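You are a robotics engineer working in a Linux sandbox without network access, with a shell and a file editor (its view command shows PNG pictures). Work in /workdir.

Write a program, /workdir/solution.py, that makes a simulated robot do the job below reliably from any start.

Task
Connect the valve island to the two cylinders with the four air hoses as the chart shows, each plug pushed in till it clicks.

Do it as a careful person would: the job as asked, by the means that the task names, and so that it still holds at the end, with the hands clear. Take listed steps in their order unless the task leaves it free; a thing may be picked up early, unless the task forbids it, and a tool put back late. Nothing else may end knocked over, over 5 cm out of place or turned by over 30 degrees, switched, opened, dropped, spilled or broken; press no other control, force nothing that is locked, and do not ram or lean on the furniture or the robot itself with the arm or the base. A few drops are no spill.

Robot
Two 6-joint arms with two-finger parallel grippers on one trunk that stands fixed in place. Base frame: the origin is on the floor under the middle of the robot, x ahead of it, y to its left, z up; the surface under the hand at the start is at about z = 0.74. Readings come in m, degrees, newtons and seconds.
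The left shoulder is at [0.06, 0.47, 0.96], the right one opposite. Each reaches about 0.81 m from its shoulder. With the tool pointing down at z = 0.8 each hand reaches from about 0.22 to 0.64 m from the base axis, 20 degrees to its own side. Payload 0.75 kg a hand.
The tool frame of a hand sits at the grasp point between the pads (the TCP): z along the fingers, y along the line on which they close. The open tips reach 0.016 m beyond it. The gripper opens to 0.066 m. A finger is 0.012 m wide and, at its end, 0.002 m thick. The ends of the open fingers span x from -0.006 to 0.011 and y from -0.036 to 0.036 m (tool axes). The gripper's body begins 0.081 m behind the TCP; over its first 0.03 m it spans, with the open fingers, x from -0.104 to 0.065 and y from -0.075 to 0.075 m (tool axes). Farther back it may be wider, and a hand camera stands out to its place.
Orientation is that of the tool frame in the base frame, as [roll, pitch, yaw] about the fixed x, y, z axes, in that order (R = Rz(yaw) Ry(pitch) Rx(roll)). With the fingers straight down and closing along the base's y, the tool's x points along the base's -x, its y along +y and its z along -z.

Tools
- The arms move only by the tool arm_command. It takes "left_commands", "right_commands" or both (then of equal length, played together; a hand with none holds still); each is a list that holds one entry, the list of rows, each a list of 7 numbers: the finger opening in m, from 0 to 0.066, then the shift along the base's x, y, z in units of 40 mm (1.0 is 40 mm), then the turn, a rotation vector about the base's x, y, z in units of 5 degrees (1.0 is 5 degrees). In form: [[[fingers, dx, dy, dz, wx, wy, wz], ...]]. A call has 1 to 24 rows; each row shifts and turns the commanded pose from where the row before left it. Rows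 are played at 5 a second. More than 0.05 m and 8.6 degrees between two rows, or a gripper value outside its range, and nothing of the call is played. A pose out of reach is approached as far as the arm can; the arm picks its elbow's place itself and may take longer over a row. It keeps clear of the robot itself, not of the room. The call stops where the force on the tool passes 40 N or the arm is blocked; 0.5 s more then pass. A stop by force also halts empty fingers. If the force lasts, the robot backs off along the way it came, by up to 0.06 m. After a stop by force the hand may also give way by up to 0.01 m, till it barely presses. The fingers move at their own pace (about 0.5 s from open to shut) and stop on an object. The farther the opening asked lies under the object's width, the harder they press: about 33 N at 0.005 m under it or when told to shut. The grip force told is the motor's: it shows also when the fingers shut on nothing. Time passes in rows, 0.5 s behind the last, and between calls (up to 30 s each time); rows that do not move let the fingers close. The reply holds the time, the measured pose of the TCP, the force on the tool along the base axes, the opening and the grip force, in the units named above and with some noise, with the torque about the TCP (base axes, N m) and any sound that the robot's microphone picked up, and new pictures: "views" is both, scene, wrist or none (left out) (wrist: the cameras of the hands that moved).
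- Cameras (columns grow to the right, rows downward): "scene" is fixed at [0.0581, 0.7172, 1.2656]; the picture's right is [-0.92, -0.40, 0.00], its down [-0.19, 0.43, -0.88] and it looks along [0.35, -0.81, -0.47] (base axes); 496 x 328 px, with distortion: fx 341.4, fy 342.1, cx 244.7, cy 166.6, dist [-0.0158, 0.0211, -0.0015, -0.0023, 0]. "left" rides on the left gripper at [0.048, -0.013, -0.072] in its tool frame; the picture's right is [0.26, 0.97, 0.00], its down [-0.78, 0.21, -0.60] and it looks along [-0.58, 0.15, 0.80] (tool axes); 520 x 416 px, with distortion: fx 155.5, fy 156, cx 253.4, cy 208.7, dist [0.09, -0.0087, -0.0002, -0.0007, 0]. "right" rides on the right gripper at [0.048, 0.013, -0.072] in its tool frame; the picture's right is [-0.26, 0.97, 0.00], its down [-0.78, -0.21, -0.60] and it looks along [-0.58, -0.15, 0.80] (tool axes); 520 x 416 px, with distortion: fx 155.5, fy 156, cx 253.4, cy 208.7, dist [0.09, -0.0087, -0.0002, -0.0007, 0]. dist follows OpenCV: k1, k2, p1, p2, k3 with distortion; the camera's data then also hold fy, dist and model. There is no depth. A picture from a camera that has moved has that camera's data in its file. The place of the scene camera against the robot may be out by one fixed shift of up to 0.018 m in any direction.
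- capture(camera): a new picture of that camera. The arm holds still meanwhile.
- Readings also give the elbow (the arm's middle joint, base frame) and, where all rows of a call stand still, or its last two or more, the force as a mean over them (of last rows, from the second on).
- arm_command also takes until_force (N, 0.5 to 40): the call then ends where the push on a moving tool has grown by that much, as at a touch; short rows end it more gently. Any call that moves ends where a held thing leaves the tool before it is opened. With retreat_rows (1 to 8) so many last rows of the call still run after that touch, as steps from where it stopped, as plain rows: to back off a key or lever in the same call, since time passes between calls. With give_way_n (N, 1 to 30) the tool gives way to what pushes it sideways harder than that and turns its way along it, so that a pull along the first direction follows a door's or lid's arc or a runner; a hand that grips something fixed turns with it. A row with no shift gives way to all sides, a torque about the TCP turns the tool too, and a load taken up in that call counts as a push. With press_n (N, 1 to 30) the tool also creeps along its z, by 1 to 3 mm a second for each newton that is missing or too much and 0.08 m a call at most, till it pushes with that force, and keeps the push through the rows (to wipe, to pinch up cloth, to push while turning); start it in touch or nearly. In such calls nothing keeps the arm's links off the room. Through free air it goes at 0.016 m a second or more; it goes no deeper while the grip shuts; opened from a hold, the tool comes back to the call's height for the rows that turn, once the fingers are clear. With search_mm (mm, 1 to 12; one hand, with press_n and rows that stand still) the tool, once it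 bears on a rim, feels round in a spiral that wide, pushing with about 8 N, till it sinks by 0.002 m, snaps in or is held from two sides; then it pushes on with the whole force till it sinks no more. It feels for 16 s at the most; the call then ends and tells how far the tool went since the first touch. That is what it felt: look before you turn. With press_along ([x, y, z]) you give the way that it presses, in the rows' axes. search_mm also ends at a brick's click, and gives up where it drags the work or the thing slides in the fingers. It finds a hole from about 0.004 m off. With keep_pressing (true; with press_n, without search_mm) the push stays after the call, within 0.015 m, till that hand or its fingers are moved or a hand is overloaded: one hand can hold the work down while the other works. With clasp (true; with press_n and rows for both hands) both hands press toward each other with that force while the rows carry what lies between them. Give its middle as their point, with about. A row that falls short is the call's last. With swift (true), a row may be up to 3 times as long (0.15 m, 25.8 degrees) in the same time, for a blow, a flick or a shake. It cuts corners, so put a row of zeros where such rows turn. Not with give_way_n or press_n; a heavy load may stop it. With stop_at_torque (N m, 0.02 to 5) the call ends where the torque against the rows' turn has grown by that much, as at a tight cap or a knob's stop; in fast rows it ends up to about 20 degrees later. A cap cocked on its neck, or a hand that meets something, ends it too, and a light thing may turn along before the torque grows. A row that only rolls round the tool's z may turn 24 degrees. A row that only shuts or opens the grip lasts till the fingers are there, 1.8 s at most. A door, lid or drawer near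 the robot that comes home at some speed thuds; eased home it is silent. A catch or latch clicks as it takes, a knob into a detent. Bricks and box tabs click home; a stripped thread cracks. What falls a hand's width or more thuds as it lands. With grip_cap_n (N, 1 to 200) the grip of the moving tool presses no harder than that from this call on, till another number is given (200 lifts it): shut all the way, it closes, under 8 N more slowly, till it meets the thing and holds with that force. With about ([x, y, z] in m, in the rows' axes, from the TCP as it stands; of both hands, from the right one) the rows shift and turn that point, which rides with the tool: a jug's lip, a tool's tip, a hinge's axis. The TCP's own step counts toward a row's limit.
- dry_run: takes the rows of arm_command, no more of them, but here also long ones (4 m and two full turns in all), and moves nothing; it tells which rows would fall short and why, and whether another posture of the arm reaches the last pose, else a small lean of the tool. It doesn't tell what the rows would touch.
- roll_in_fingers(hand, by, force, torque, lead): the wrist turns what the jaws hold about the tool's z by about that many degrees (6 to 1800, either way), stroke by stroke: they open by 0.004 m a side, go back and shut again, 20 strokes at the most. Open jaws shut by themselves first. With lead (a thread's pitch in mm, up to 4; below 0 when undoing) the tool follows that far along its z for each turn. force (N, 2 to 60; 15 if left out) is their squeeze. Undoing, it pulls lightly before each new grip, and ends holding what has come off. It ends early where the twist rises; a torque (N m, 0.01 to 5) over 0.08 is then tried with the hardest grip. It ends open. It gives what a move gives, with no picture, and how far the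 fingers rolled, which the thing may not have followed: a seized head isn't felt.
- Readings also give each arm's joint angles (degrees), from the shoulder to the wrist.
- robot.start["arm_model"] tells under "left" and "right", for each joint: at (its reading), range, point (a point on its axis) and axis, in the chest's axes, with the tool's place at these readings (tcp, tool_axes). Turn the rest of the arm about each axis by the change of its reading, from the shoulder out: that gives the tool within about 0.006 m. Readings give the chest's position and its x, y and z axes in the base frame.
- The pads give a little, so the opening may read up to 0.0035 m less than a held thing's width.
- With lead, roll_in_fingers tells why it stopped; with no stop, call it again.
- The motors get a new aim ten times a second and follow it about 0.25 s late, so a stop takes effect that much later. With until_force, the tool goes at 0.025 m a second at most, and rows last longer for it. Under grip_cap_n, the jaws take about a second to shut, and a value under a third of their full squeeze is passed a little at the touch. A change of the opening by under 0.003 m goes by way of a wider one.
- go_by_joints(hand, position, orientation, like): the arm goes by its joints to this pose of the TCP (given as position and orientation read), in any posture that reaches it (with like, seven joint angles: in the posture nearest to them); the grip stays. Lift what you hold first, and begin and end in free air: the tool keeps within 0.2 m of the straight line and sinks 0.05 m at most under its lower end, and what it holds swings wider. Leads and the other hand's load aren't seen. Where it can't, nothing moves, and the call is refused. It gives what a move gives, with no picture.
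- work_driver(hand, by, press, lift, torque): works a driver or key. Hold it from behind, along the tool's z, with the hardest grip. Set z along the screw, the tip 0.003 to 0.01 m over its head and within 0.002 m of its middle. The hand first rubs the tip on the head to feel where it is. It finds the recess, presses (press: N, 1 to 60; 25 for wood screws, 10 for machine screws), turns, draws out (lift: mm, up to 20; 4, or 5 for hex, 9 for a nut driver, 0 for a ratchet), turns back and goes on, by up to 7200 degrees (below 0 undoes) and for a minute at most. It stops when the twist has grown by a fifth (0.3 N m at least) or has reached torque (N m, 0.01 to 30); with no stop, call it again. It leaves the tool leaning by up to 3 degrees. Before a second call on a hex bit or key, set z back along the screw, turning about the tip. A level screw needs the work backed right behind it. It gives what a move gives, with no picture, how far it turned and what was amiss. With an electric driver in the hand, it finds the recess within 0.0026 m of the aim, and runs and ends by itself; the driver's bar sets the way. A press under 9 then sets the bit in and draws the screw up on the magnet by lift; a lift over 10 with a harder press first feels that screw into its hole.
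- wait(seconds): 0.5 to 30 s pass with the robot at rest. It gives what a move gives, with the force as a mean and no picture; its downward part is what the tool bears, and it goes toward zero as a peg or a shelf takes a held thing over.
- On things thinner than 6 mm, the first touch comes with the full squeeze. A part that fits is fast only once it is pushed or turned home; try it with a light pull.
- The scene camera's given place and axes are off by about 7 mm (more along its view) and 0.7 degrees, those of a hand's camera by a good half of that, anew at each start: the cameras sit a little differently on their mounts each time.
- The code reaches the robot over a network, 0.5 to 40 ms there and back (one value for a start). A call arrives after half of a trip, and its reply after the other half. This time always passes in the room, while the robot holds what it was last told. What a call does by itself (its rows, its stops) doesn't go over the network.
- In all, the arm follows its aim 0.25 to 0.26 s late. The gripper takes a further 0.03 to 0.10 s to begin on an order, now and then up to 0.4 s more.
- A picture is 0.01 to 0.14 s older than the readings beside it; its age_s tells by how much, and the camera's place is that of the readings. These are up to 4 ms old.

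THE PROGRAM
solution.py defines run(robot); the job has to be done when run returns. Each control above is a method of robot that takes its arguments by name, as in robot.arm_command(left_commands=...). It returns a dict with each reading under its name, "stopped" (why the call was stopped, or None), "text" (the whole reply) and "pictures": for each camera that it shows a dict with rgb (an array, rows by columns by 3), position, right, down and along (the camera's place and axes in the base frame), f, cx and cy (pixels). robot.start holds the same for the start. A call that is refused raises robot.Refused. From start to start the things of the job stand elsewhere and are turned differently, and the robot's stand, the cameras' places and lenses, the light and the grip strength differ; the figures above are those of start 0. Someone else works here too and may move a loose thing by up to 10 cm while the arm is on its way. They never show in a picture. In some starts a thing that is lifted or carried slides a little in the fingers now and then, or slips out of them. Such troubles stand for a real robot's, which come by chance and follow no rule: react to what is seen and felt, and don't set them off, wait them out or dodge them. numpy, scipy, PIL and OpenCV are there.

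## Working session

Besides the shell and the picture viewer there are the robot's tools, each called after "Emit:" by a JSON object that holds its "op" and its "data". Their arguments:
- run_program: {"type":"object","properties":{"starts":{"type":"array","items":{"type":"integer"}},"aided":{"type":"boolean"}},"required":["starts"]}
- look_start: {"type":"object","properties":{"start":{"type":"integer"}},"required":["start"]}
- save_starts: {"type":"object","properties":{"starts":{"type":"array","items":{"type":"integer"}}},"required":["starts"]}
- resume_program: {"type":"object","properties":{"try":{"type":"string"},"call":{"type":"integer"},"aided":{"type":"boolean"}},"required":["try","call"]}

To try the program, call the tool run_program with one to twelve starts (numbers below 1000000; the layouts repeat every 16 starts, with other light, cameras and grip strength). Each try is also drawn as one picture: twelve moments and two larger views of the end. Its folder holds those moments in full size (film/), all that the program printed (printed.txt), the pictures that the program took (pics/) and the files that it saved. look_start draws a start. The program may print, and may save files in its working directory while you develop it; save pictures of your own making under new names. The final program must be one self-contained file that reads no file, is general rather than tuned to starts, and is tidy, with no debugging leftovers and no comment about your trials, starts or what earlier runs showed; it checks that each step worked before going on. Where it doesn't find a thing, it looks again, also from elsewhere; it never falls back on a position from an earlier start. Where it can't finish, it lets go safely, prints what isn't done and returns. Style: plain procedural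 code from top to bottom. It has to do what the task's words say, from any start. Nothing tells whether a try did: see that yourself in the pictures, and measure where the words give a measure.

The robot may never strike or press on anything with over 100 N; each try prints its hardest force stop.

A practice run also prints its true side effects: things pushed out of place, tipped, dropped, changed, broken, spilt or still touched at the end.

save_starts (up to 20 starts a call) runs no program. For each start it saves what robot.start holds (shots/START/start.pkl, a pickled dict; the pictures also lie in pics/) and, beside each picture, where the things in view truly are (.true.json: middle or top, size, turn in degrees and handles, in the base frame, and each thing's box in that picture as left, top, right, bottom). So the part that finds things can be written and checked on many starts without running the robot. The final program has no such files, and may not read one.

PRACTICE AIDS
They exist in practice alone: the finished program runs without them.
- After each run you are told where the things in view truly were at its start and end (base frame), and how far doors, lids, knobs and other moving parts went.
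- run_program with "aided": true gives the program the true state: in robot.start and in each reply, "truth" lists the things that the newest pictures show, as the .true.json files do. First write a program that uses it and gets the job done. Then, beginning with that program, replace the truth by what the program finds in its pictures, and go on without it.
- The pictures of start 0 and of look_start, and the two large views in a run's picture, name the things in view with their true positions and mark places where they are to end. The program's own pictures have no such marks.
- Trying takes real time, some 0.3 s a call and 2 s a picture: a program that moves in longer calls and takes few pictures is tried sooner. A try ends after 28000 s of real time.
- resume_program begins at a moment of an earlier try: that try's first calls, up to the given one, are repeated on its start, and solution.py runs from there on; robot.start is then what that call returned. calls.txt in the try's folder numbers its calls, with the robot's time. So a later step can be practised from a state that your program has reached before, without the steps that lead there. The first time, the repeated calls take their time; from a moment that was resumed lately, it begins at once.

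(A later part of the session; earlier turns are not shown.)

```bash
cd /workdir; cat src/f_job.py
```

```text
# ---------------------------------------------------------------- finding the rig and the hoses

SURVEY_HEIGHT = 0.21
SURVEY_SPOTS = [(-0.17, 0.27), (-0.06, 0.28), (-0.09, 0.15), (-0.17, 0.15), (-0.08, 0.42), (-0.17, 0.42)]


def find_rig(cell):
    """Sets each arm's frame to the rig's, and finds where the cameras sit on the hands."""
    arms = [cell[hand] for hand in HANDS]
    views = {arm["hand"]: [picture(arm)] for arm in arms}
    marks, found = rig_marks(PORT_Y), {}
    for x, y, tilt in ((-0.17, 0.17, 30), (-0.20, 0.13, 25), (-0.15, 0.22, 30), (-0.22, 0.20, 35)):
        move([(arm, (np.array([x, arm["side"] * y, 0.19]), attitude(0, tilt * DEG))) for arm in arms], look=True)
        for arm in arms:
            views[arm["hand"]].append(picture(arm))
            arm["eye"] = locate_camera(views[arm["hand"]])
            pose, support = search_rig(look(arm), marks, pose_now(arm), 0.16)
            rings = np.nansum(support[marks[:, 9] == RING]) / 16
            say(arm["hand"], "eye", arm["eye"] / MM, "rig", pose[0] / MM, edge_share(support), rings)  #DBG
            if edge_share(support) > 0.9 and rings > 1.0:
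                found[arm["hand"]] = pose, read_pose(cell["reply"], arm["hand"])
        if len(found) == 2:
            seen, read = (found["left"][k][0] - found["right"][k][0] for k in (0, 1))
            if abs(np.linalg.norm(seen) - np.linalg.norm(read)) < 0.025:
                cell["heading"] = turn(wrap(np.arctan2(seen[1], seen[0]) - np.arctan2(read[1], read[0])) * Z)
                for arm in arms:
                    pose, reading = found[arm["hand"]]
                    arm["table fit"] = pose[0] - cell["heading"] @ reading[0], pose[1] @ reading[1].T
                return
    check(False, "the valve island was not found")


def apart(one, other):
    return np.linalg.norm((one["at"] - other["at"])[:2])


def coloured_ground(view, pose):
    """Points of the table, in the rig's frame, that a hose covers in this picture."""
    rows, columns = np.nonzero((view["blue"] > 0.14) | (view["yellow"] > 0.14))
    if not len(rows):
        return np.zeros((0, 3))
    lines = sight_lines(view, np.c_[columns, rows]) @ pose[1].T
    lines = lines[lines[:, 2] < -0.45]
    eye = pose[0] + pose[1] @ view["eye"]
    points = eye + lines * (0.004 - eye[2]) / lines[:, 2:]
    return points[points[:, 0] < PLATE_FRONT]


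def room(end, ends, hoses):
    """The free width beside a plug's axis where the fingers go, to its left and to its right."""
    body = lattice(np.arange(-0.012, 0.011, 0.004), [-HEX_CORNER, 0, HEX_CORNER], [0])
    points = np.vstack([hoses] + [e["at"] + body @ turn(e["yaw"] * Z).T for e in ends if e is not end])
    along, across, _ = ((points - end["at"]) @ turn(end["yaw"] * Z)).T
    across = across[np.abs(along) < 0.007]
    return np.array([min([0.03, *(k * across)[k * across > 0.0085]]) for k in (1, -1)])


def before_port(port, distance, height=PORT_Z):
    return np.array([-distance, PORT_Y[port], height])


def plugged_in(end, eye, ports):
    """Whether what looks like a plug on the table is one that sits in a port."""
    line = unit(end["at"] - eye)
    return abs(end["yaw"]) < 50 * DEG and any(
        np.linalg.norm(np.cross(line, before_port(port, HEX_FRONT) - eye)) < 0.025 for port in ports)


def loose_ends(arm, colour, span):
    """The plugs of this colour that lie on the table in the arm's picture."""
    view, (place, axes) = look(arm), pose_now(arm)
    ends = [end for each in COLOUR_KIND for end in find_ends(view, place, axes, each, span)]
    mark(arm, "ends", view, {"marks": np.vstack([np.zeros((0, 10))] + [e["marks"] for e in ends]), "support": np.concatenate([[]] + [e["support"] for e in ends])})  #DBG
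    say("     ", arm["hand"], "sees", *ends_text(ends))  #DBG
    ends = [e for e in ends if e["quality"] > 1.7 and e["metal"] > 0.2 and e["at"][0] < -0.008
            and not plugged_in(e, place + axes @ view["eye"], arm["cell"]["filled"])]
    hoses = coloured_ground(view, (place, axes))
    for end in ends:
        end["room"] = room(end, ends, hoses)
    return [e for e in ends if e["colour"] == colour]


def over_table(arm, x, aside):
    """A pose for looking down on the arm's own side, with the picture square to the rig."""
    return np.array([x, arm["side"] * aside, SURVEY_HEIGHT]), attitude(-arm["side"] * 15 * DEG)


def survey(arm, colour, count, likely=(), wanted=lambda end: True):
    """Looks down from spot after spot till so many plugs have shown clearly on the arm's side."""
    arm["shift"], arm["lean"] = arm["table fit"]
    arm["grip"], ends = WIDE, []
    for spot in np.roll([*likely, *SURVEY_SPOTS], -arm["cell"]["setbacks"], axis=0):
        move([(arm, over_table(arm, *spot))], look=True)
        seen = [e for e in loose_ends(arm, colour, 0.3)
                if wanted(e) and arm["side"] * (e["at"][1] + 0.12 * np.sin(e["yaw"])) > 0]
        seen, ends = sorted(ends + seen, key=lambda e: -e["quality"]), []
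        for end in seen:
            if all(apart(end, better) > 0.016 for better in ends):
                ends.append(end)
        clear = [e for e in ends if e["quality"] > 2.1]
        if len(clear) >= count:
            return clear
    return ends[:count]


# ---------------------------------------------------------------- picking a plug up and laying it down

TILT = 19 * DEG         # of the fingers against a held plug, which keeps them off the port's face
CARRY_HEIGHT = 0.08
LANES = (-0.19, -0.115)  # where plugs are laid down, well away from the table's edge and the rig


def raised(pose, height):
    return pose[0] + height * Z, pose[1]


def grasp_pose(arm, end, opening, offset=0.0):
    """The pose with the finger ends on the table beside the hexagon, leaning clear of the rig and the robot."""
    from_rig = np.clip(23 * DEG - np.arctan((-end["at"][0] - 0.022) / 0.08), 0, 30 * DEG)
    for lean in np.arange(from_rig, -36 * DEG, -4 * DEG):
        for yaw in end["yaw"] - arm["side"] * np.arange(0, 60, 3) * DEG:
            axes = attitude(yaw, TILT + lean * max(np.cos(yaw), 0), -lean * np.sin(yaw))
            corners = lattice([-0.005, 0.005], [-opening / 2 - 0.001, opening / 2 + 0.001], [0]) @ axes.T
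            depth = (HEX_FLAT + corners[:, 2].min()) / -axes[2, 2]
            place = (end["at"] + turn(end["yaw"] * Z) @ [-0.0035, offset, 0]
                     + axes @ [-FINGER_X, 0, depth - FINGER_END])
            if abs(joints_for(arm, (place, axes))[5]) < 163 * DEG:
                break
        if from_rig > 0 or in_reach(arm, (place - [0.004, 0, 0.008], axes)):
            return place, axes
    check(False, "a plug lay out of reach")


def sight_end(arm, end, span, within):
    """The same plug in a new picture."""
    ends = [e for e in loose_ends(arm, end["colour"], span) if apart(e, end) < within]
    check(ends, "a plug was no longer where it had been seen")
    return min(ends, key=lambda e: apart(e, end))


def take(arm, end):
    """Picks a plug up by its hexagon, with the camera over the hose."""
    arm["grip"] = 0.045
    for _ in range(3):
        expected = end
        move([(arm, raised(grasp_pose(arm, end, 0.03), 0.09))], look=True)
        end = sight_end(arm, end, 0.18, 0.13)
        if apart(end, expected) < 0.02:
            break
    inner = np.clip(end["room"] - 0.003, 0.011, 0.014)
    arm["grip"], offset = float(inner.sum()), (inner[0] - inner[1]) / 2
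    say(arm["hand"], "take", end["colour"], end["at"] / MM, end["yaw"] / DEG, "room", end["room"] / MM)  #DBG
    settle(arm, raised(grasp_pose(arm, end, arm["grip"], offset), 0.026), 0.002)
    end = sight_end(arm, end, 0.07, 0.012)
    pose = grasp_pose(arm, end, arm["grip"], offset)
    settle(arm, raised(pose, 0.018), np.array([0.001, 0.001, 0.003]), tries=3)
    move([(arm, raised(pose, -0.004))], 0.005, push=0)
    say("  down", (pose_now(arm)[0] - pose[0]) / MM, force_text(arm), "lean %.0f" % np.degrees(np.arcsin(pose[1][2, 1])))  #DBG
    set_grip(arm, 0.0)
    check(holding(arm), "the fingers missed the plug")
    place, axes = pose_now(arm)
    middle = axes.T @ (end["at"] - np.r_[place[:2], pose[0][2] + 0.0005]) * [1, 0, 1]
    heading = unit(axes.T @ turn(end["yaw"] * Z)[:, 0] * [1, 0, 1])
    arm["plug"] = {"colour": end["colour"], "pose": (middle, np.c_[heading, Y, np.cross(heading, Y)])}
    arm["berth"] = np.clip(end["at"][0], LANES[0], -0.07), max(arm["side"] * end["at"][1], 0.15)
    say("  grasped", middle / MM, "off", (place - pose[0]) / MM, grip_width(arm))  #DBG
    move([(arm, raised(pose, 0.03))], 0.012)


def plug_pose(arm, tip, yaw=0.0, roll=0.0, dip=0.0):
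    """The tool's pose that puts the held plug's tip at this point, with the nose down by dip."""
    middle, frame = arm["plug"]["pose"]
    axes = attitude(yaw, TILT, roll)
    for _ in range(3):
        axes = turn(np.cross(axes @ frame[:, 0], turn(yaw * Z) @ turn(dip * Y) @ X)) @ axes
    return tip - axes @ (middle + TIP * frame[:, 0]), axes


def over_berth(arm, height):
    """The pose with the held plug so high over the place where it is to lie, pointing outward."""
    x, aside = arm["berth"]
    return plug_pose(arm, np.array([x, arm["side"] * (aside + TIP), HEX_CORNER + height]), arm["side"] * 90 * DEG)


def draw_back(arm):
    """Lifts the tool over the plugs and ports around it, and away from the rig."""
    place, axes = pose_now(arm)
    move([(arm, (np.array([min(place[0], -0.07), place[1], max(place[2], CARRY_HEIGHT)]), axes))], 0.02)


def let_go(arm):
    """Opens a little and draws the fingers off upward and back."""
    arm["plug"] = None
    set_grip(arm, max(0.026, min(arm["grip"], grip_width(arm))))
    place, axes = pose_now(arm)
    if place[2] < 0.1:
        move([(arm, (place - 0.03 * axes[:, 2], axes))], 0.01, push=0)
        move([(arm, (np.array([np.clip(place[0], -0.17, -0.08), place[1], 0.14]), axes))], push=0)


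def put_down(arm):
    settle(arm, over_berth(arm, 0.015), 0.004, tries=2)
    move([(arm, over_berth(arm, 0.001))], 0.007, push=0)
    let_go(arm)


def draw_out(holder, seeker, colour):
    """Draws a hose aside by one end and lays that down; returns its other end, now near the middle.

    Of the two hoses of a colour the rear one is taken first.  When the other's turn comes,
    the first one's loose end lies far more than a hose's length from the end in the hand.
    """
    filled = holder["cell"]["filled"]
    twins = sum(each == colour and valve not in filled for each, valve, _ in CHART)
    parked = sum(valve in filled and PORT_Y[valve] * holder["side"] < 0 for _, valve, _ in CHART)

    def handiest(ends):
        return max(ends, key=lambda e: (e["room"].min() > 0.011, -e["at"][0]))

    ends = survey(holder, colour, twins, [(-0.06, 0.28)] * (twins == 1))
    check(ends, "no " + colour + " plug was found")
    far = handiest(ends)
    for aside in (0.41, 0.44, 0.47):
        spot = {"at": np.array([LANES[parked], holder["side"] * aside, HEX_FLAT])}
        if aside > 0.41 or apart(far, spot) > 0.04:
            if not holder["plug"]:
                take(holder, far)
            holder["berth"], far = (LANES[parked], aside), spot
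            move([(holder, over_berth(holder, 0.03))], 0.015)
        ends = survey(seeker, colour, 1, [(LANES[parked] + 0.035, HOSE_LENGTH - aside)],
                      lambda e: apart(e, far) < HOSE_LENGTH + 0.04)
        say("  drawn", aside, *ends_text(ends), [e["room"] / MM for e in ends])  #DBG
        if ends and handiest(ends)["room"].min() > 0.011:
            break
    if holder["plug"]:
        put_down(holder)
    check(ends, "the other end of a " + colour + " hose was not found")
    return handiest(ends)


# ---------------------------------------------------------------- plugging in

def tip_now(arm):
    (place, axes), (middle, frame) = pose_now(arm), arm["plug"]["pose"]
    return place + axes @ (middle + TIP * frame[:, 0])


def facing(arm, tip, dip=0.0):
    """The pose with the held plug's tip at this point and facing the rig."""
    return plug_pose(arm, tip, 0, arm["roll"], dip)


def choose_roll(arm, port):
    """Leans the hand toward its own shoulder where the port lies far across."""
    for roll in np.arange(0, 36, 5) * DEG:
        arm["roll"] = -arm["side"] * roll
        if joints_for(arm, facing(arm, before_port(port, -0.013)))[2] > 50 * DEG:
            break


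def measure_plug(arm):
    """Finds how the plug sits in the fingers, and checks that it can be pushed home like that."""
    view, colour, (middle, frame) = picture(arm), arm["plug"]["colour"], arm["plug"]["pose"]
    view["eye"] = arm["eye"]
    heading = unit(frame[:, 0] * [1, 0, 1])
    level = np.c_[heading, Y, np.cross(heading, Y)]
    spread = [0.004, 0.0003, 0.0012, 0.1, 0.12, 0.015]
    fits = []
    for along, pitch, roll in lattice([0, -0.003, 0.003, -0.006, 0.006], np.array([0, -8, 8, -16, 16]) * DEG, [0, 30 * DEG]):
        prior = middle * [1, 0, 1] + along * heading, level @ turn(pitch * Y) @ turn(roll * X)
        fits.append(fit_plug(view, colour, prior, prior, spread, (4, 3, 2, 1.5, 1.5)))
    arm["plug"] = plug = max(fits, key=lambda f: f["boot"] + f["metal"])
    middle, frame = plug["pose"]
    clearance = HEX_FRONT - ((FINGER_FRONT - middle) @ frame[:, 0]).max()
    mark(arm, "held", view, plug)  #DBG
    say(arm["hand"], "held", held_text(arm), "clear", clearance / MM)  #DBG
    check(plug["boot"] > 0.45 and plug["metal"] > 0.35 and np.arcsin(frame[2, 0]) < 30 * DEG
          and clearance > 0.0005 and middle[0] > -0.008 and middle[2] < 0.014, "the plug sat badly in the fingers")


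def sight_rig(arm, port, slack, sway):
    """The arm's pose from its picture of the rig, and how much of the port's ring shows (0 to 1).

    Slack and sway tell how far off the place and the axes may have been.
    """
    view, prior, (middle, frame) = look(arm), pose_now(arm), arm["plug"]["pose"]
    hide(view, np.array([middle + (x * X + radius * HEXAGON) @ frame.T for x, radius in
                         ((-TIP, HEX_FLAT), (HEX_FRONT, HEX_CORNER), (HEX_FRONT, 0.003), (TIP, 0.002))]))
    marks = rig_marks([name for name in PORT_Y if name not in arm["cell"]["filled"]] + [port] * 2)
    fits = [refine_in_rig(view, marks, prior, prior, [slack / 2] * 3 + [sway] * 3, (5, 3, 2, 1.5))]
    if slack > 0.01:
        fits.append(search_rig(view, marks, prior, slack))
    pose, support = max(fits, key=lambda f: np.nansum(f[1]))
    ring = np.nansum(support[-16:]) / 16
    say("  rig", (pose[0] - prior[0]) / MM, turn_between(prior[1], pose[1]) / DEG, "edge", edge_share(support), "ring", ring, "all", [int(np.nansum(f[1])) for f in fits])  #DBG
    mark(arm, "rig", view, {"marks": seen_from(marks, *pose), "support": support, "fit": pose, "port": port, "filled": list(arm["cell"]["filled"])})  #DBG
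    return pose, ring if edge_share(support) > 0.5 else 0


def line_up(arm, port, line):
    """Brings the plug's tip in front of a point of the port's face, looking again as it comes closer."""
    for aside in (0, 0.01, -0.01):
        move([(arm, facing(arm, before_port(port, 0.035, 0.095) + aside * Y))], 0.02, look=True)
        set_pose_now(arm, sight_rig(arm, port, 0.02, 0.04)[0])
        for distance, tolerance in ((0.020, 0.002), (0.008, 0.001)):
            settle(arm, facing(arm, line - distance * X), np.array([0.002, tolerance, tolerance]))
            pose, ring = sight_rig(arm, port, 3 * tolerance, 0.008)
            if ring < 0.3:
                break
            set_pose_now(arm, pose)
        else:
            say("  seen", (tip_now(arm) - line) / MM, true_tip(arm, port))  #DBG
            settle(arm, facing(arm, line - 0.004 * X), np.array([0.0015, 0.0005, 0.0005]))
            say("  ready", (tip_now(arm) - line) / MM)  #DBG
            return
    check(False, "the port " + port + " was not made out")


def push_home(arm, line):
    """Feeds the nipple into the bore, then pushes harder and harder till the plug snaps in."""
    move([(arm, facing(arm, line + 0.0015 * X))], 0.003, push=1)
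    say("   touch", (tip_now(arm) - line) / MM)  #DBG
    for force, lead in ((5, 2), (8, 2), (12, 2), (15, 3), (18, 4), (20, 5), (22, 6), (24, 8), (24, 10)):
        depth = (tip_now(arm) - line)[0]
        if force > 8 and depth < 0.003:
            break
        move([(arm, facing(arm, line + (depth + lead * MM) * X))], 0.004, push=force)
        reply = arm["cell"]["reply"]
        say("   push", force, (tip_now(arm) - line) / MM, force_text(arm), grip_width(arm), "snap" in reply["text"])  #DBG
        if "snap" in reply["text"]:
            return True
        if reply["stopped"]:
            break
    return False


def plug_in(arm, port):
    """Puts the held plug into its port, trying a little to each side where it meets the rim."""
    draw_back(arm)
    choose_roll(arm, port)
    for dy, dz in ((0, 0), (0, 0.8), (0, -1.0), (1.2, 0), (-1.2, 0), (0, 2.0)):
        move([(arm, facing(arm, before_port(port, 0.075, 0.07), 20 * DEG))], 0.02, look=True)
        measure_plug(arm)
        line = before_port(port, 0) + np.array([0, dy, dz]) * MM
        say(" try", port, dy, dz, "roll", arm["roll"] / DEG)  #DBG
        line_up(arm, port, line)
        if push_home(arm, line):
            arm["cell"]["filled"].append(port)
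            say("RESULT", port)  #DBG
            let_go(arm)
            return
        play([(arm, resting_aim(arm))], 0.006, free=False)
        move([(arm, facing(arm, line - 0.015 * X))], 0.005, push=0)
    check(False, "the plug did not go into " + port)


# ---------------------------------------------------------------- the job

def stand_clear(cell):
    """Lays down whatever is held and lifts both hands away from the work."""
    for arm in (cell[hand] for hand in HANDS):
        try:
            if arm["plug"] and holding(arm):
                draw_back(arm)
                move([(arm, over_berth(arm, 0.06))], 0.02)
                put_down(arm)
        except (RuntimeError, cell["robot"].Refused) as trouble:
            print("While laying a plug down:", trouble)
        let_go(arm)


def connect(cell, colour, port):
    """Finds the plug for a port, picks it up and plugs it in."""
    arm, other = (cell[hand] for hand in (HANDS if PORT_Y[port] > 0 else HANDS[::-1]))
    if abs(PORT_Y[port]) < 0.1:
        end = draw_out(other, arm, colour)
    else:
        ends = survey(arm, colour, 1, [(-0.14, 0.38)])
        check(ends, "the " + colour + " plug for " + port + " was not found")
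        end = ends[0]
    take(arm, end)
    plug_in(arm, port)
    move([(arm, over_table(arm, -0.12, 0.28))])
    snapshot(cell, port)  #DBG


def run(robot):
    cell = new_cell(robot)
    steps = [(colour, valve) for colour, valve, _ in CHART]
    steps += sorted(((colour, port) for colour, _, port in CHART), key=lambda step: abs(PORT_Y[step[1]]))
    for _ in range(SETBACKS):
        try:
            if "table fit" not in cell["left"]:
                find_rig(cell)
            for colour, port in steps:
                if port not in cell["filled"]:
                    connect(cell, colour, port)
                    cell["setbacks"] = 0
            break
        except (RuntimeError, robot.Refused) as trouble:
            say("FAILED", trouble)  #DBG
            print("Setback:", trouble)
            cell["setbacks"] += 1
            stand_clear(cell)
            snapshot(cell, "fail")  #DBG
    missing = [port for port in PORT_Y if port not in cell["filled"]]
    print("Not connected: " + ", ".join(missing) if missing else "All eight plugs have clicked in.")
```

```bash
cd /workdir; cat src/b_pic.py src/c_see.py
```

```text
# ---------------------------------------------------------------- pictures

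def make_view(reply, hand):
    """A hand's picture with its grey and colour maps and the poses that belong to it."""
    picture = reply["pictures"][hand]
    tcp, tool = read_pose(reply, hand)
    u, _, vt = np.linalg.svd(np.array([picture[k] for k in ("right", "down", "along")]).T)
    rgb = np.asarray(picture["rgb"], np.float32)
    mat = rgb[:150].reshape(-1, 3)
    mat = mat[(mat.min(1) > 0.7 * mat.max(1)) & (mat.min(1) > 40) & (mat.max(1) < 250)]
    if len(mat) > 500:
        cast = np.median(mat / mat.mean(1, keepdims=True), axis=0)
        rgb = rgb / cast.astype(np.float32)
    red, green, blue = cv2.split(rgb)
    total = cv2.GaussianBlur(red + green + blue, (0, 0), 1.0) + 30
    return {"hand": hand, "lens": picture, "tcp": tcp, "tool": tool,
            "opening": reply[hand + "_grip_width"],
            "eye": tool.T @ (np.array(picture["position"]) - tcp), "axes": tool.T @ u @ vt,
            "clear": np.pad(np.ones(np.subtract(red.shape, 8), np.uint8), 4),
            "grey": (red + green + blue) / 3, "hue": (blue - red) / 2,
            "blue": (blue - red) / total, "yellow": (0.5 * (red + green) - blue) / total}


def project(view, points):
    """Pixels of points given in the tool's frame."""
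    lens = view["lens"]
    local = (points - view["eye"]) @ view["axes"]
    depth = np.maximum(local[..., 2], 1e-3)
    x, y = np.clip(local[..., 0] / depth, -2, 2), np.clip(local[..., 1] / depth, -2, 2)
    k1, k2, p1, p2, k3 = lens["dist"]
    r2 = x * x + y * y
    gain = 1 + r2 * (k1 + r2 * (k2 + r2 * k3))
    u = x * gain + 2 * p1 * x * y + p2 * (r2 + 2 * x * x)
    v = y * gain + p1 * (r2 + 2 * y * y) + 2 * p2 * x * y
    return np.stack([lens["f"] * u + lens["cx"], lens["fy"] * v + lens["cy"]], -1)


def sight_lines(view, pixels):
    """Directions of pixels in the tool's frame."""
    lens = view["lens"]
    matrix = np.array([[lens["f"], 0, lens["cx"]], [0, lens["fy"], lens["cy"]], [0, 0, 1.0]])
    flat = cv2.undistortPointsIter(np.asarray(pixels, float).reshape(-1, 1, 2), matrix,
                                   np.array(lens["dist"], float), None, None, (3, 40, 1e-8))
    flat = flat.reshape(-1, 2)
    return unit(np.c_[flat, np.ones(len(flat))]) @ view["axes"].T


def sample(image, pixels):
    return map_coordinates(image, [pixels[..., 1], pixels[..., 0]], order=1, mode="nearest")


def in_sight(view, pixels):
    """Whether these pixels lie in the picture, with nothing known to be in front of them."""
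    rows, columns = view["clear"].shape
    u, v = np.moveaxis(np.clip(np.rint(pixels), 0, [columns - 1, rows - 1]).astype(int), -1, 0)
    return view["clear"][v, u] > 0


# ---------------------------------------------------------------- fitting outlines

def segment(start, end, count, outward, kind):
    """Marks along an edge, as rows of point, tangent, outward direction and kind."""
    start, end = np.array(start, float), np.array(end, float)
    points = start + (np.arange(count)[:, None] + 0.5) / count * (end - start)
    return np.c_[points, np.tile(np.r_[unit(end - start), outward, kind], (count, 1))]


# Kinds of mark: darker inside, any step in grey, the end of a colour, a blue line.
DARK, STEP, BLUE, YELLOW, RING = range(5)


def responses(view, marks, reach):
    """How well the picture shows each mark at half-pixel offsets along its normal."""
    points, kinds = marks[:, :3], marks[:, 9]
    pixels = project(view, points)
    tangent = unit(project(view, points + 1e-4 * marks[:, 3:6]) - pixels)
    normal = tangent[:, ::-1] * [1, -1]
    outward = project(view, points + 1e-4 * marks[:, 6:9]) - pixels
    normal *= np.where((normal * outward).sum(1) < 0, -1, 1)[:, None]
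    offsets = np.arange(-reach - 2, reach + 2.01, 0.5)
    grid = (pixels[:, None, None] + offsets[:, None, None] * normal[:, None, None]
            + np.array([-1.0, 0, 1])[:, None] * tangent[:, None, None])
    score = np.zeros((len(marks), len(offsets) - 8))
    for kind in np.unique(kinds):
        mine = kinds == kind
        grey = sample(view["grey"], grid[mine]).mean(2)
        scale = 0.15 * grey.mean(1, keepdims=True) + 6
        step = (grey[:, 6:-2] - grey[:, 2:-6]) / scale
        if kind in (DARK, STEP):
            score[mine] = step if kind == DARK else np.abs(step)
            continue
        colour = sample(view["yellow" if kind == YELLOW else "blue"], grid[mine]).mean(2)
        if kind == RING:
            score[mine] = (colour[:, 4:-4] - 0.5 * (colour[:, :-8] + colour[:, 8:])) / 0.04
        else:
            hue = sample(view["hue"], grid[mine]).mean(2)
            score[mine] = (np.clip((colour[:, :-8] - colour[:, 8:]) / 0.10, 0, 1)
                           * 1.5 * np.hypot(step, (hue[:, 6:-2] - hue[:, 2:-6]) / scale))
    return pixels, normal, offsets[4:-4], score


def match(view, marks, reach):
    """The nearest clear edge of each mark: its pixel, its normal and how far to trust it."""
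    pixels, normal, offsets, score = responses(view, marks, reach)
    inner = score[:, 1:-1]
    peaks = np.where((inner >= score[:, :-2]) & (inner >= score[:, 2:]), inner, 0)
    best = np.argmax(np.sqrt(np.maximum(peaks, 0)) / (1 + (offsets[1:-1] / reach) ** 2), axis=1)
    rows = np.arange(len(marks))
    low, top, high = (score[rows, best + k] for k in range(3))
    shift = offsets[best + 1] + 0.25 * np.clip((high - low) / np.maximum(2 * top - low - high, 1e-6), -1, 1)
    trust = np.clip((peaks[rows, best] - 0.25) / 0.75, 0, 1) * in_sight(view, pixels)
    return pixels + shift[:, None] * normal, normal, trust


def fit_outline(view, outline, values, prior, spread, reaches):
    """Moves the values till outline(values), marks in the tool's frame, lies on the picture.

    Returns the values and, for each mark, how well the picture bears it out (0 to 1,
    or nan where it cannot be seen).
    """
    values = np.array(values, float)
    for reach in reaches:
        marks = outline(values)
        found, normal, trust = match(view, marks, reach)
        seen = in_sight(view, project(view, marks[:, :3]))

        def misses(trial):
            return ((project(view, outline(trial)[:, :3]) - found) * normal).sum(1)

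        miss = misses(values)
        slopes = np.array([(misses(values + 1e-3 * d) - miss) / 1e-3 for d in np.diag(spread)]).T
        step = np.zeros(len(values))
        for scale in (0.5 * reach, 0.3 * reach, 0.2 * reach + 0.2, 0.2 * reach + 0.2):
            weight = trust / (1 + ((miss + slopes @ step) / scale) ** 2) ** 2 / (2 * scale ** 2)
            step = -np.linalg.solve(slopes.T @ (weight[:, None] * slopes) + np.eye(len(values)),
                                    slopes.T @ (weight * miss) + (values - prior) / spread)
        values += step * spread
    support = trust * np.exp(-0.5 * (misses(values) / 0.8) ** 2)
    return values, np.where(seen, support, np.nan)


def contrast(view, marks, moved, gap):
    """Mean contrast across the marks for each set of their moved points."""
    _, normal, _, _ = responses(view, marks, 1)
    pixels = project(view, moved)
    inside = sample(view["grey"], pixels - gap * normal)
    outside = sample(view["grey"], pixels + gap * normal)
    return (np.clip((outside - inside) / (outside + inside + 10), -0.3, 0.3)
            * in_sight(view, pixels)).mean(-1)


def lattice(*axes):
    return np.stack(np.meshgrid(*axes, indexing="ij"), -1).reshape(-1, len(axes))


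# ---------------------------------------------------------------- the fingers

FINGER_X = 0.0025       # middle of a finger along the tool's x
FINGER_END = 0.016      # its end along the tool's z
# Sections of a finger: height above its end, front, rear, inner and outer face.
FINGER_SECTIONS = MM * np.array([(0, -5, 5, 0, 1), (39, -12.3, 12.3, 0, 18), (56, -23, 18, 5.5, 21),
                                 (67.5, -28.5, 28, 7, 22.5), (95, -22, 12.5, 10, 25.5)])
# The ends of a finger's front edge, as far up as it can meet the face of a port.
FINGER_FRONT = np.array([[FINGER_X - 0.005, 0, FINGER_END], [FINGER_X - 0.0224, 0, FINGER_END - 0.05]])


def finger_marks(opening):
    marks, run = [], 0.028
    for side in (1, -1):
        front = np.array([FINGER_X - 0.005, side * opening / 2, FINGER_END])
        rear = front + 0.010 * X
        outer = rear + side * 0.0008 * Y
        marks += [segment(front, rear, 8, Z, DARK)[1:-1],
                  segment(front, front + run * np.array([-0.204, 0, -1]), 16, -X, DARK)[1:],
                  segment(outer, outer + run * np.array([0.204, side * 0.424, -1]), 16,
                          X + 0.3 * side * Y, DARK)[1:]]
    return np.vstack(marks)


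def locate_camera(views):
    """Where the camera truly sits on its hand, from the open fingers in several pictures."""
    view = dict(views[0], grey=np.mean([v["grey"] for v in views], axis=0))
    marks = finger_marks(view["opening"])
    shifts = lattice(*[np.arange(-20, 21, 2) * MM] * 3)
    shift = shifts[contrast(view, marks, marks[:, :3] - shifts[:, None], 2).argmax()]
    shift, _ = fit_outline(view, lambda s: placed(marks, -s, np.eye(3)), shift, np.zeros(3),
                           np.full(3, 6 * MM), (4, 2, 1.5))
    return view["eye"] + shift


def hide(view, sections):
    """Strikes a solid off the picture; it is given as a chain of convex sections in the tool's frame."""
    pixels = (project(view, sections) * 16).astype(np.int32)
    for pair in zip(pixels, pixels[1:]):
        cv2.fillConvexPoly(view["clear"], cv2.convexHull(np.vstack(pair)), 0, cv2.LINE_8, 4)


def hide_fingers(view):
    steps = np.arange(0, len(FINGER_SECTIONS) - 0.99, 0.5)
    sections = np.array([np.interp(steps, np.arange(len(column)), column) for column in FINGER_SECTIONS.T]).T
    for side in (1, -1):
        hide(view, np.array([lattice(FINGER_X + np.linspace(front, rear, 3),
                                     side * (view["opening"] / 2 + np.linspace(inner, outer, 3)),
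                                     [FINGER_END - up]) for up, front, rear, inner, outer in sections]))
    view["clear"] = cv2.erode(view["clear"], np.ones((3, 3), np.uint8))


# ---------------------------------------------------------------- the rig

PLATE_FRONT, PLATE_BACK, PLATE_END, PLATE_TOP = -0.004, 0.108, 0.469, 0.010
BLOCK_TOP = 0.080
RING_X, RING_RADIUS = -0.0015, 0.00725


def port_centre(name):
    return np.array([RING_X, PORT_Y[name], PORT_Z])


def ring_marks(name, count):
    angle = np.arange(count) * 2 * np.pi / count
    outward = np.c_[np.zeros(count), np.cos(angle), np.sin(angle)]
    return np.c_[port_centre(name) + RING_RADIUS * outward, np.cross(X, outward), outward,
                 np.full(count, RING)]


def block_marks():
    marks = []
    blocks = [(0.0, 0.095)] + [(y, 0.0198) for y in PORT_Y.values() if abs(y) > 0.1]
    for y, half in blocks:
        count = int(half / 0.005)
        marks += [segment((0, y - half, PLATE_TOP), (0, y + half, PLATE_TOP), count, Z, DARK),
                  segment((0, y - half, BLOCK_TOP), (0, y + half, BLOCK_TOP), count, Z, STEP)]
        marks += [segment((0, y + k * half, PLATE_TOP), (0, y + k * half, BLOCK_TOP), 6, k * Y, STEP)
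                  for k in (1, -1)]
    for k in (1, -1):
        corner = (PLATE_BACK, k * PLATE_END, PLATE_TOP)
        marks += [segment((PLATE_FRONT, k * PLATE_END, PLATE_TOP), corner, 8, k * Y, DARK),
                  segment((PLATE_BACK, k * 0.41, PLATE_TOP), corner, 4, X + Z, DARK)]
    return np.vstack(marks)


EDGE_MARKS = segment((PLATE_FRONT, -PLATE_END, 0), (PLATE_FRONT, PLATE_END, 0), 120, -X - Z, DARK)


def rig_marks(ports):
    return np.vstack([EDGE_MARKS, block_marks()] + [ring_marks(name, 16) for name in ports])


def edge_share(support):
    """How much of the plate's front edge, as far as it is in sight, was found."""
    edge = support[:len(EDGE_MARKS)]
    return np.nansum(edge) / max(np.isfinite(edge).sum(), 10)


def seen_from(marks, place, axes):
    """Marks of the rig's frame in the frame of a tool that stands at place with these axes."""
    return np.c_[(marks[:, :3] - place) @ axes, marks[:, 3:6] @ axes, marks[:, 6:9] @ axes, marks[:, 9]]


def refine_in_rig(view, marks, start, prior, spread, reaches):
    """The tool's place and axes in the rig's frame, and the support of each mark."""
    values = np.r_[start[0], turn_between(prior[1], start[1])]
    values, support = fit_outline(
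        view, lambda v: seen_from(marks, v[:3], turn(v[3:]) @ prior[1]), values,
        np.r_[prior[0], 0, 0, 0], np.array(spread), reaches)
    return (values[:3], turn(values[3:]) @ prior[1]), support


def search_rig(view, marks, prior, slack):
    """Finds the plate's front edge, then the rings above it; slack is how far off the prior may be."""
    place, axes = prior
    trials = lattice(np.arange(-1, 1.001, 0.02) * (0.7 * slack + 0.15 * np.hypot(place[0], place[2])),
                     np.arange(-15, 15.1, 1.0) * DEG)
    turns = Rotation.from_rotvec(trials[:, 1:] * Z).as_matrix() @ axes
    moved = (EDGE_MARKS[::2, :3] - place - trials[:, :1, None] * X) @ turns
    _, normal, _, _ = responses(view, seen_from(EDGE_MARKS[::2], place, axes), 1)
    pixels = project(view, moved)
    inside, outside = (sample(view["grey"], pixels + k * normal) for k in (-2, 2))
    far = np.minimum(outside, sample(view["grey"], pixels + 7 * normal))
    seen = in_sight(view, pixels)
    best = (np.clip((far - inside) / (far + inside + 10), -0.1, 0.45) * seen).sum(1).argmax()
    start = (place + trials[best, 0] * X, turns[best])
    start, _ = refine_in_rig(view, EDGE_MARKS, start, start, [0.01, 1e-4, 1e-4, 1e-3, 1e-3, 0.05], (4, 2))

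    # Each lean of the hand puts that edge elsewhere on the table; the rings tell which is right.
    eye = view["eye"]
    ends = unit(seen_from(segment((PLATE_FRONT, start[0][1] - 0.1, 0), (PLATE_FRONT, start[0][1] + 0.1, 0), 2, Z, DARK), *start)[:, :3] - eye)
    blue = cv2.GaussianBlur(view["blue"], (0, 0), 1.5)
    rings = np.array([ring_marks(name, 6)[:, :3] for name in PORT_Y])
    centres = rings.mean(1, keepdims=True)
    spots = np.concatenate([rings, centres + 2.2 * (rings - centres)], axis=1)
    slides = np.arange(-slack, slack, 0.002)
    found = []
    for lean in lattice(np.arange(-9, 9.1, 1.5) * DEG, np.arange(-9, 9.1, 1.5) * DEG, [0]):
        tool = turn(lean) @ start[1]
        lines, origin = ends @ tool.T, tool @ eye + place[2] * Z
        near, far = origin - lines * (origin[2] / lines[:, 2:])
        square = turn(np.arctan2(far[0] - near[0], far[1] - near[1]) * Z)
        at = np.array([PLATE_FRONT - (square @ near)[0], place[1], place[2]])
        moved = (spots - at - slides[:, None, None, None] * Y) @ (square @ tool)
        pixels = project(view, moved)
        colour = sample(blue, pixels)
        score = np.clip(np.minimum(colour[..., :6].mean(-1), 2 * colour[..., :6].min(-1) - colour[..., 6:].min(-1))
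                        - colour[..., 6:].mean(-1), 0, 0.05)
        score = (np.sqrt(score) * in_sight(view, pixels[..., 0, :])).sum(1)
        found.append((score.max(), at + slides[score.argmax()] * Y, square @ tool))
    found.sort(key=lambda f: -f[0])
    spread = [slack / 2 + 0.002] * 2 + [0.003] + [0.07] * 3
    fits = [refine_in_rig(view, marks, f[1:], prior, spread, (5, 3, 2, 1.5)) for f in found[:4]]
    return max(fits, key=lambda f: np.nansum(f[1]))
```

```bash
cd /workdir; cat src/d_plug.py dev/dbg.py
```

```text
# ---------------------------------------------------------------- plugs
# A plug's own frame: the origin in its middle, x toward the nipple, a flat of the hexagon up.

TIP, HEX_FRONT, HEX_REAR, HEX_CORNER, HEX_FLAT = 0.024, 0.010, -0.012, 0.009, 0.0078
BOOT = [(-0.024, 0), (-0.024, 0.0045), (-0.020, 0.0066), (HEX_REAR, 0.0066), (HEX_REAR, 0)]
NIPPLE = [(HEX_FRONT, 0), (HEX_FRONT, 0.003), (0.0225, 0.003), (TIP, 0.002), (TIP, 0)]
HEXAGON = np.array([turn(k * 60 * DEG * X) @ Y for k in range(7)])
COLOUR_KIND = {"blue": BLUE, "yellow": YELLOW}


def turned_outline(profile, eye, kind):
    """Silhouette marks of a convex turned shape; the profile lists (x, radius) back to front."""
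    profile = np.array(profile)
    runs = np.diff(profile, axis=0)
    slopes = np.arctan2(-runs[:, 1], runs[:, 0])
    across = np.hypot(eye[1], eye[2])
    spots = []
    for corner, run, slope in zip(profile, runs, slopes):
        count = int(run[0] / 0.002)
        for x, radius in corner + (np.arange(count)[:, None] + 0.5) / max(count, 1) * run:
            height = (radius - np.tan(slope) * (eye[0] - x)) / across
            if abs(height) < 1:
                spots += [(x, radius, slope, k * np.arccos(height)) for k in (1, -1)]
    for (x, radius), low, high in zip(profile[1:-1], slopes[:-1], slopes[1:]):
        for angle in (np.arange(24) + 0.5) * np.pi / 12:
            slope = np.arctan((radius - across * np.cos(angle)) / (eye[0] - x))
            if low <= slope <= high:
                spots.append((x, radius, slope, angle))
    x, radius, slope, angle = np.array(spots).T[:, :, None]
    up = unit(eye * [0, 1, 1])
    radial = np.cos(angle) * up + np.sin(angle) * np.cross(X, up)
    points, outward = x * X + radius * radial, np.sin(slope) * X + np.cos(slope) * radial
    return np.c_[points, unit(np.cross(outward, eye - points)), outward, np.full(len(points), kind)]


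def off_axis(marks, eye, x):
    """How far from the plug's axis the sight line to each mark passes the plane at x."""
    share = (x - marks[:, :1]) / (eye[0] - marks[:, :1])
    crossing = marks[:, :3] + share * (eye - marks[:, :3])
    return np.where(share[:, 0] >= 0, np.hypot(crossing[:, 1], crossing[:, 2]), np.inf)


def plug_marks(colour, eye):
    """The edges of a plug that show from the eye, both in the plug's frame."""
    boot, nipple = turned_outline(BOOT, eye, COLOUR_KIND[colour]), turned_outline(NIPPLE, eye, STEP)
    beside_hose = np.abs(boot[:, :3] @ unit(np.cross(X, eye))) > 0.004
    before_hexagon = (eye[0] < HEX_REAR) | (off_axis(boot, eye, HEX_REAR) > HEX_CORNER)
    marks = [boot[(beside_hose | (boot[:, 0] == HEX_REAR)) & before_hexagon],
             nipple[off_axis(nipple, eye, HEX_FRONT) > HEX_CORNER]]
    corners = HEX_CORNER * HEXAGON
    normals = unit(corners[:-1] + corners[1:])
    facing = normals @ eye > HEX_FLAT + 0.12 * np.linalg.norm(eye)
    for i in range(6):
        if facing[i] or facing[i - 1]:
            marks.append(segment(corners[i] + HEX_REAR * X, corners[i] + HEX_FRONT * X, 8,
                                 unit(corners[i]), STEP))
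        if facing[i]:
            marks.append(segment(corners[i] + HEX_FRONT * X, corners[i + 1] + HEX_FRONT * X, 5,
                                 X + normals[i], STEP))
    return np.vstack(marks)


def placed(marks, place, axes):
    return np.c_[marks[:, :3] @ axes.T + place, marks[:, 3:6] @ axes.T, marks[:, 6:9] @ axes.T, marks[:, 9]]


def fit_plug(view, colour, start, prior, spread, reaches):
    """Fits a plug in the tool's frame; spread is along and about the prior's axes."""
    def pose(v):
        return prior[0] + prior[1] @ v[:3], prior[1] @ turn(v[3:])

    values = np.r_[(start[0] - prior[0]) @ prior[1], turn_between(np.eye(3), prior[1].T @ start[1])]
    for part in (reaches[:-2], reaches[-2:]):
        place, axes = pose(values)
        marks = plug_marks(colour, (view["eye"] - place) @ axes)
        values, support = fit_outline(view, lambda v: placed(marks, *pose(v)), values, np.zeros(6),
                                      np.array(spread), part)
    metal = marks[:, 9] == STEP
    support = np.nan_to_num(support)
    return {"colour": colour, "pose": pose(values), "boot": support[~metal].mean(), "metal": support[metal].mean(),
            "tip": support[marks[:, 0] > 0.02].sum() / 8, "marks": placed(marks, *pose(values)), "support": support}


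# Spots around the middle of a boot, in mm along and across: boot, hose, hexagon, bare mat.
END_SPOTS = np.array([(2, 0), (1, 4.5), (1, -4.5), (-2, 4.5), (-2, -4.5), (-4, 0), (-12, 0), (-20, 0),
                      (8, 0), (12, 0), (16, 0), (22, 0), (9, 5), (9, -5),
                      (0, 12), (0, -12), (-14, 8), (-14, -8)]) * MM


def find_ends(view, place, axes, colour, span):
    """Loose plugs in a picture taken with the tool at this place and these axes in the rig's frame."""
    cell = 1.5 * MM
    steps = np.arange(-span, span, cell)
    ground = (lattice(steps, steps, [HEX_FLAT]) + place * [1, 1, 0]).reshape(len(steps), -1, 3)
    local = (ground - place) @ axes
    pixels = project(view, local)
    seen = (in_sight(view, pixels) & (unit(local - view["eye"]) @ axes[2] < -0.45)).astype(np.float32)
    paint = np.clip((sample(view[colour], pixels) - 0.05) / 0.17, 0, 1) * seen
    spots = np.argwhere(cv2.blur(paint, (5, 5)) > 0.55)
    if not len(spots):
        return []
    yaws = np.arange(36) * 10 * DEG
    cos, sin = np.cos(yaws)[:, None], np.sin(yaws)[:, None]
    along, across = END_SPOTS.T / cell
    where = spots[:, None, None, ::-1] + np.stack([sin * along + cos * across, cos * along - sin * across], -1)
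    tint = sample(paint, where)
    score = (0.25 * (tint[..., :6].mean(-1) + tint[..., :6].min(-1))
             + 0.25 * (tint[..., 6:8].mean(-1) + tint[..., 6:8].max(-1))
             - tint[..., 8:14].mean(-1) - 0.5 * tint[..., 14:].mean(-1) - 3 * (1 - sample(seen, where).mean(-1)))
    ends = []
    while score.max() > 0.6:
        i, k = np.unravel_index(score.argmax(), score.shape)
        shape = score[i, k]
        score[np.linalg.norm(spots - spots[i], axis=1) * cell < 0.012] = 0
        fits = []
        for yaw in yaws[k] + np.array([0, -10, 10, -20, 20]) * DEG:
            lying = turn(yaw * Z)
            guess = ((ground[tuple(spots[i])] + 0.016 * lying[:, 0] - place) @ axes, axes.T @ lying)
            spread = [0.005, 0.005, 0.004 if place[2] < 0.06 else 0.001, 0.02, 0.02, 0.2]
            fits.append(fit_plug(view, colour, guess, guess, spread, (4, 3, 2, 1.5)))
        end = max(fits, key=lambda f: f["boot"] + f["metal"])
        heading = axes @ end["pose"][1][:, 0]
        end.update(at=place + axes @ end["pose"][0], yaw=np.arctan2(heading[1], heading[0]),
                   quality=shape + end["boot"] + end["metal"])
        ends.append(end)
    return ends


# ---- development only
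import pickle, time, traceback
np.set_printoptions(precision=1, suppress=True, linewidth=220)
LOG, LINES, LIMIT, SETBACKS = [], [], 640, 4
def record(cell, shot=False):
    r = cell["reply"]
    if not shot and len(LOG) > LIMIT: raise KeyError("call limit")
    LOG.append(dict(r, shot=shot, tag="", aims={h: cell[h]["aim"] for h in HANDS}, sag={h: cell[h]["sag"].copy() for h in HANDS}, marks=[]))
def say(*a):
    LINES.append("[%d] " % len(LOG) + " ".join("%.3g" % x if isinstance(x, float) else str(x) for x in a))
def mark(arm, tag, view, what):
    LOG[-1]["marks"].append(dict(what, tag=tag, hand=arm["hand"], eye=view["eye"], now=pose_now(arm), plug=arm["plug"]))
def snapshot(cell, name):
    r = cell["robot"].capture(camera="scene")
    cv2.imwrite("s_%03d_%s.png" % (len(LOG), name.replace(" ", "")), np.asarray(r["pictures"]["scene"]["rgb"])[:, :, ::-1])
    open("trace.txt", "w").write("\n".join(LINES) + "\n")
def true_tip(arm, port):
    r = arm["cell"]["reply"]
    if arm["hand"] not in (r.get("pictures") or {}) or "truth" not in r: return ""
    p = read_pose(r, arm["hand"])[0]
    ps = [t for t in r["truth"] if t["name"] == "hose plug"]
    if not ps: return ""
    t = min(ps, key=lambda t: np.linalg.norm(t["centre"] - p))
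    y, e = np.radians(t["yaw"]), np.radians(t["tilt"] - 90)
    tip = np.array(t["centre"]) + 0.024 * np.array([-np.sin(y) * np.cos(e), np.cos(y) * np.cos(e), np.sin(e)])
    return "TRUE %s yaw %d pitch %d" % ((tip - [0, PORT_Y[port], 0.788]) / MM, t["yaw"] + 90, t["tilt"] - 90)
def held_text(arm):
    p = arm["plug"]; m, f = p["pose"]
    return "%s tilt %.1f yaw %.1f roll %.0f boot %.2f metal %.2f tip %.2f w %.1f" % (m / MM, np.degrees(np.arcsin(f[2, 0])), np.degrees(np.arcsin(f[1, 0])), np.degrees(np.arctan2(-f[1, 2], f[1, 1])), p["boot"], p["metal"], p["tip"], grip_width(arm) / MM)
def ends_text(ends):
    return ["%s(%d %d %.1f y%d q%.1f m%.1f)" % (e["colour"][0], *(e["at"] / MM), e["yaw"] / DEG, e["quality"], e["metal"]) for e in ends]
def force_text(arm):
    return "F" + str(np.array(arm["cell"]["reply"][arm["hand"] + "_contact_force"]).round().astype(int))
_run = run
def run(robot):
    t = time.time()
    try:
        _run(robot)
    except Exception:
        LINES.append(traceback.format_exc()); print(LINES[-1][-600:])
    finally:
        open("trace.txt", "w").write("\n".join(LINES) + "\n")
        pickle.dump([dict(robot.start, tag="start", marks=[])] + LOG, open("log.pkl", "wb"))
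        print("calls", len(LOG), "real %d s" % (time.time() - t))
```

```bash
cd /workdir; ls dev runs | head -120; cat dev/e10.py; cat dev/t33.py; cat dev/tr.py
```

```text
dev:
T.py
ba0.pkl
ba0.py
ba1.py
build.sh
carve.py
carve2.py
dbg.py
e1.py
e10.py
e2.py
e3.py
e4.py
e5.py
e6.py
e7.py
e8.py
e9.py
fine.py
fing.py
geo.py
grid.py
held.pkl
heldfits.pkl
hyst.py
hyst2.py
hyst3.py
k1.py
k2.py
k3.py
kin.py
lags.pkl
lay.py
lib0.py
model0.py
rig.pkl
sm.py
src_018
ss.py
stiff.py
stiff2.py
stiff3.py
t1.py
t10.py
t11.py
t12.py
t13.py
t14.py
t2.py
t20.py
t21.py
t22.py
t23.py
t24.py
t25.py
t26.py
t27.py
t28.py
t29.py
t3.py
t30.py
t31.py
t32.py
t33.py
t4.py
t5.py
t6.py
t7.py
t8.py
t9.py
tr.py
vw.py

runs:
002_start9
003_start0
004_start0
005_start0
006_start0
007_start0
007_start5
008_start0
009_start0
010_start0
011_start0
012_start0
013_start0
014_start0
014_start1
014_start2
014_start3
014_start4
014_start5
014_start6
014_start7
015_start10
015_start11
015_start12
015_start13
015_start14
015_start15
015_start8
015_start9
016_start0
017_start0
017_start2
017_start8
018_start0
018_start1
018_start2
018_start8
019_start0
020_start0
020_start1
020_start13
020_start2
020_start5
020_start8
021_start1


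def run(robot):
    cell = new_cell(robot)
    arms = [cell[h] for h in HANDS]
    goal = [(a, (np.array([0.41, a["side"] * 0.06, 0.87]), attitude(0, 15 * DEG))) for a in arms]
    play(goal)
    qs = [inverse(a, a["aim"], joints_now(a)) for a in arms]
    plan = [((0, 0.5, 0, 0, 0, 0), 0.03, 1)] * 2
    for step, still in ((0.03, 1), (0.003, 1), (0.03, 5)):
        plan += [((0, -1.3, 0, 0, 0, 0), step, still), ((0, 1.3, 0, 0, 0, 0), step, still)] * 2
    plan += [((0, 0, 0, 0, 0.15, 0), 0.03, 1)] * 10 + [((0, 0, 0, 0, -0.15, 0), 0.03, 1)] * 8 + [((0, 0, 0, 0.2, 0, 0), 0.03, 1)] * 8
    for d, step, still in plan:
        qs = [q + np.array(d) * DEG for q in qs]
        play([(a, forward(a, q)[0]) for a, q in zip(arms, qs)], step, still)
    pickle.dump([dict(robot.start, tag="start", marks=[])] + LOG, open("log.pkl", "wb"))
import pickle,numpy as np
np.set_printoptions(precision=1,suppress=True,linewidth=250,floatmode='fixed',sign=' ')
R=pickle.load(open('/workdir/dev/heldfits.pkl','rb'))
use=[k for k in range(len(R)) if k not in (9,10,11,12)]
def ev(f,name,show=False):
    e=np.array([R[k][np.argmax(f(R[k]))][6:8] for k in use]); z=e[:,1]; a=np.array(use)<42
    print('%-28s'%name,'t19 med %.2f mad %.2f n>1.2 %d | t15 med %.2f mad %.2f n>1.2 %d'%tuple(x for m in (a,~a) for x in (np.median(z[m]),np.mean(np.abs(z[m]-np.median(z[m]))),(np.abs(z[m]-np.median(z))>1.2).sum())),'x %.1f %.1f'%(np.median(e[:,0]),e[:,0].std()))
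    if show: print(z)
ev(lambda r:r[:,1]+r[:,2]-9*(r[:,0]!=0),'old',1)
for t in (0,0.1,0.2,0.4):
  for pz in (0,0.01,0.03,0.06):
    for pp in (0,0.01):
        ev(lambda r:r[:,1]+r[:,2]+t*r[:,3]-pz*np.abs(r[:,4])-pp*np.abs(r[:,5]),'t%.1f pz%.2f pp%.2f'%(t,pz,pp))
# tr.py run start lo hi [maxlen]: trace with weak detections dropped
import sys,re
a=sys.argv; lo,hi=int(a[3]),int(a[4]); skip=a[5].split(',') if len(a)>5 else []
for l in open(f'/workdir/runs/{a[1]}_start{a[2]}/trace.txt'):
    m=re.match(r'\[(\d+)\]',l)
    if m and lo<=int(m[1])<=hi and not any(k in l for k in skip):
        l=re.sub(r' [by]\([^)]*q(0\.\d|1\.[0-5]) m[^)]*\)','',l.rstrip()); l=re.sub(r' +',' ',l).replace('[ ','[').replace(' ]',']')
        l=l.replace('(the readings are from after the stop); the commanded pose is now the measured one','').replace('the force on the tool passed its limit at','')
        print(l[:230])
```

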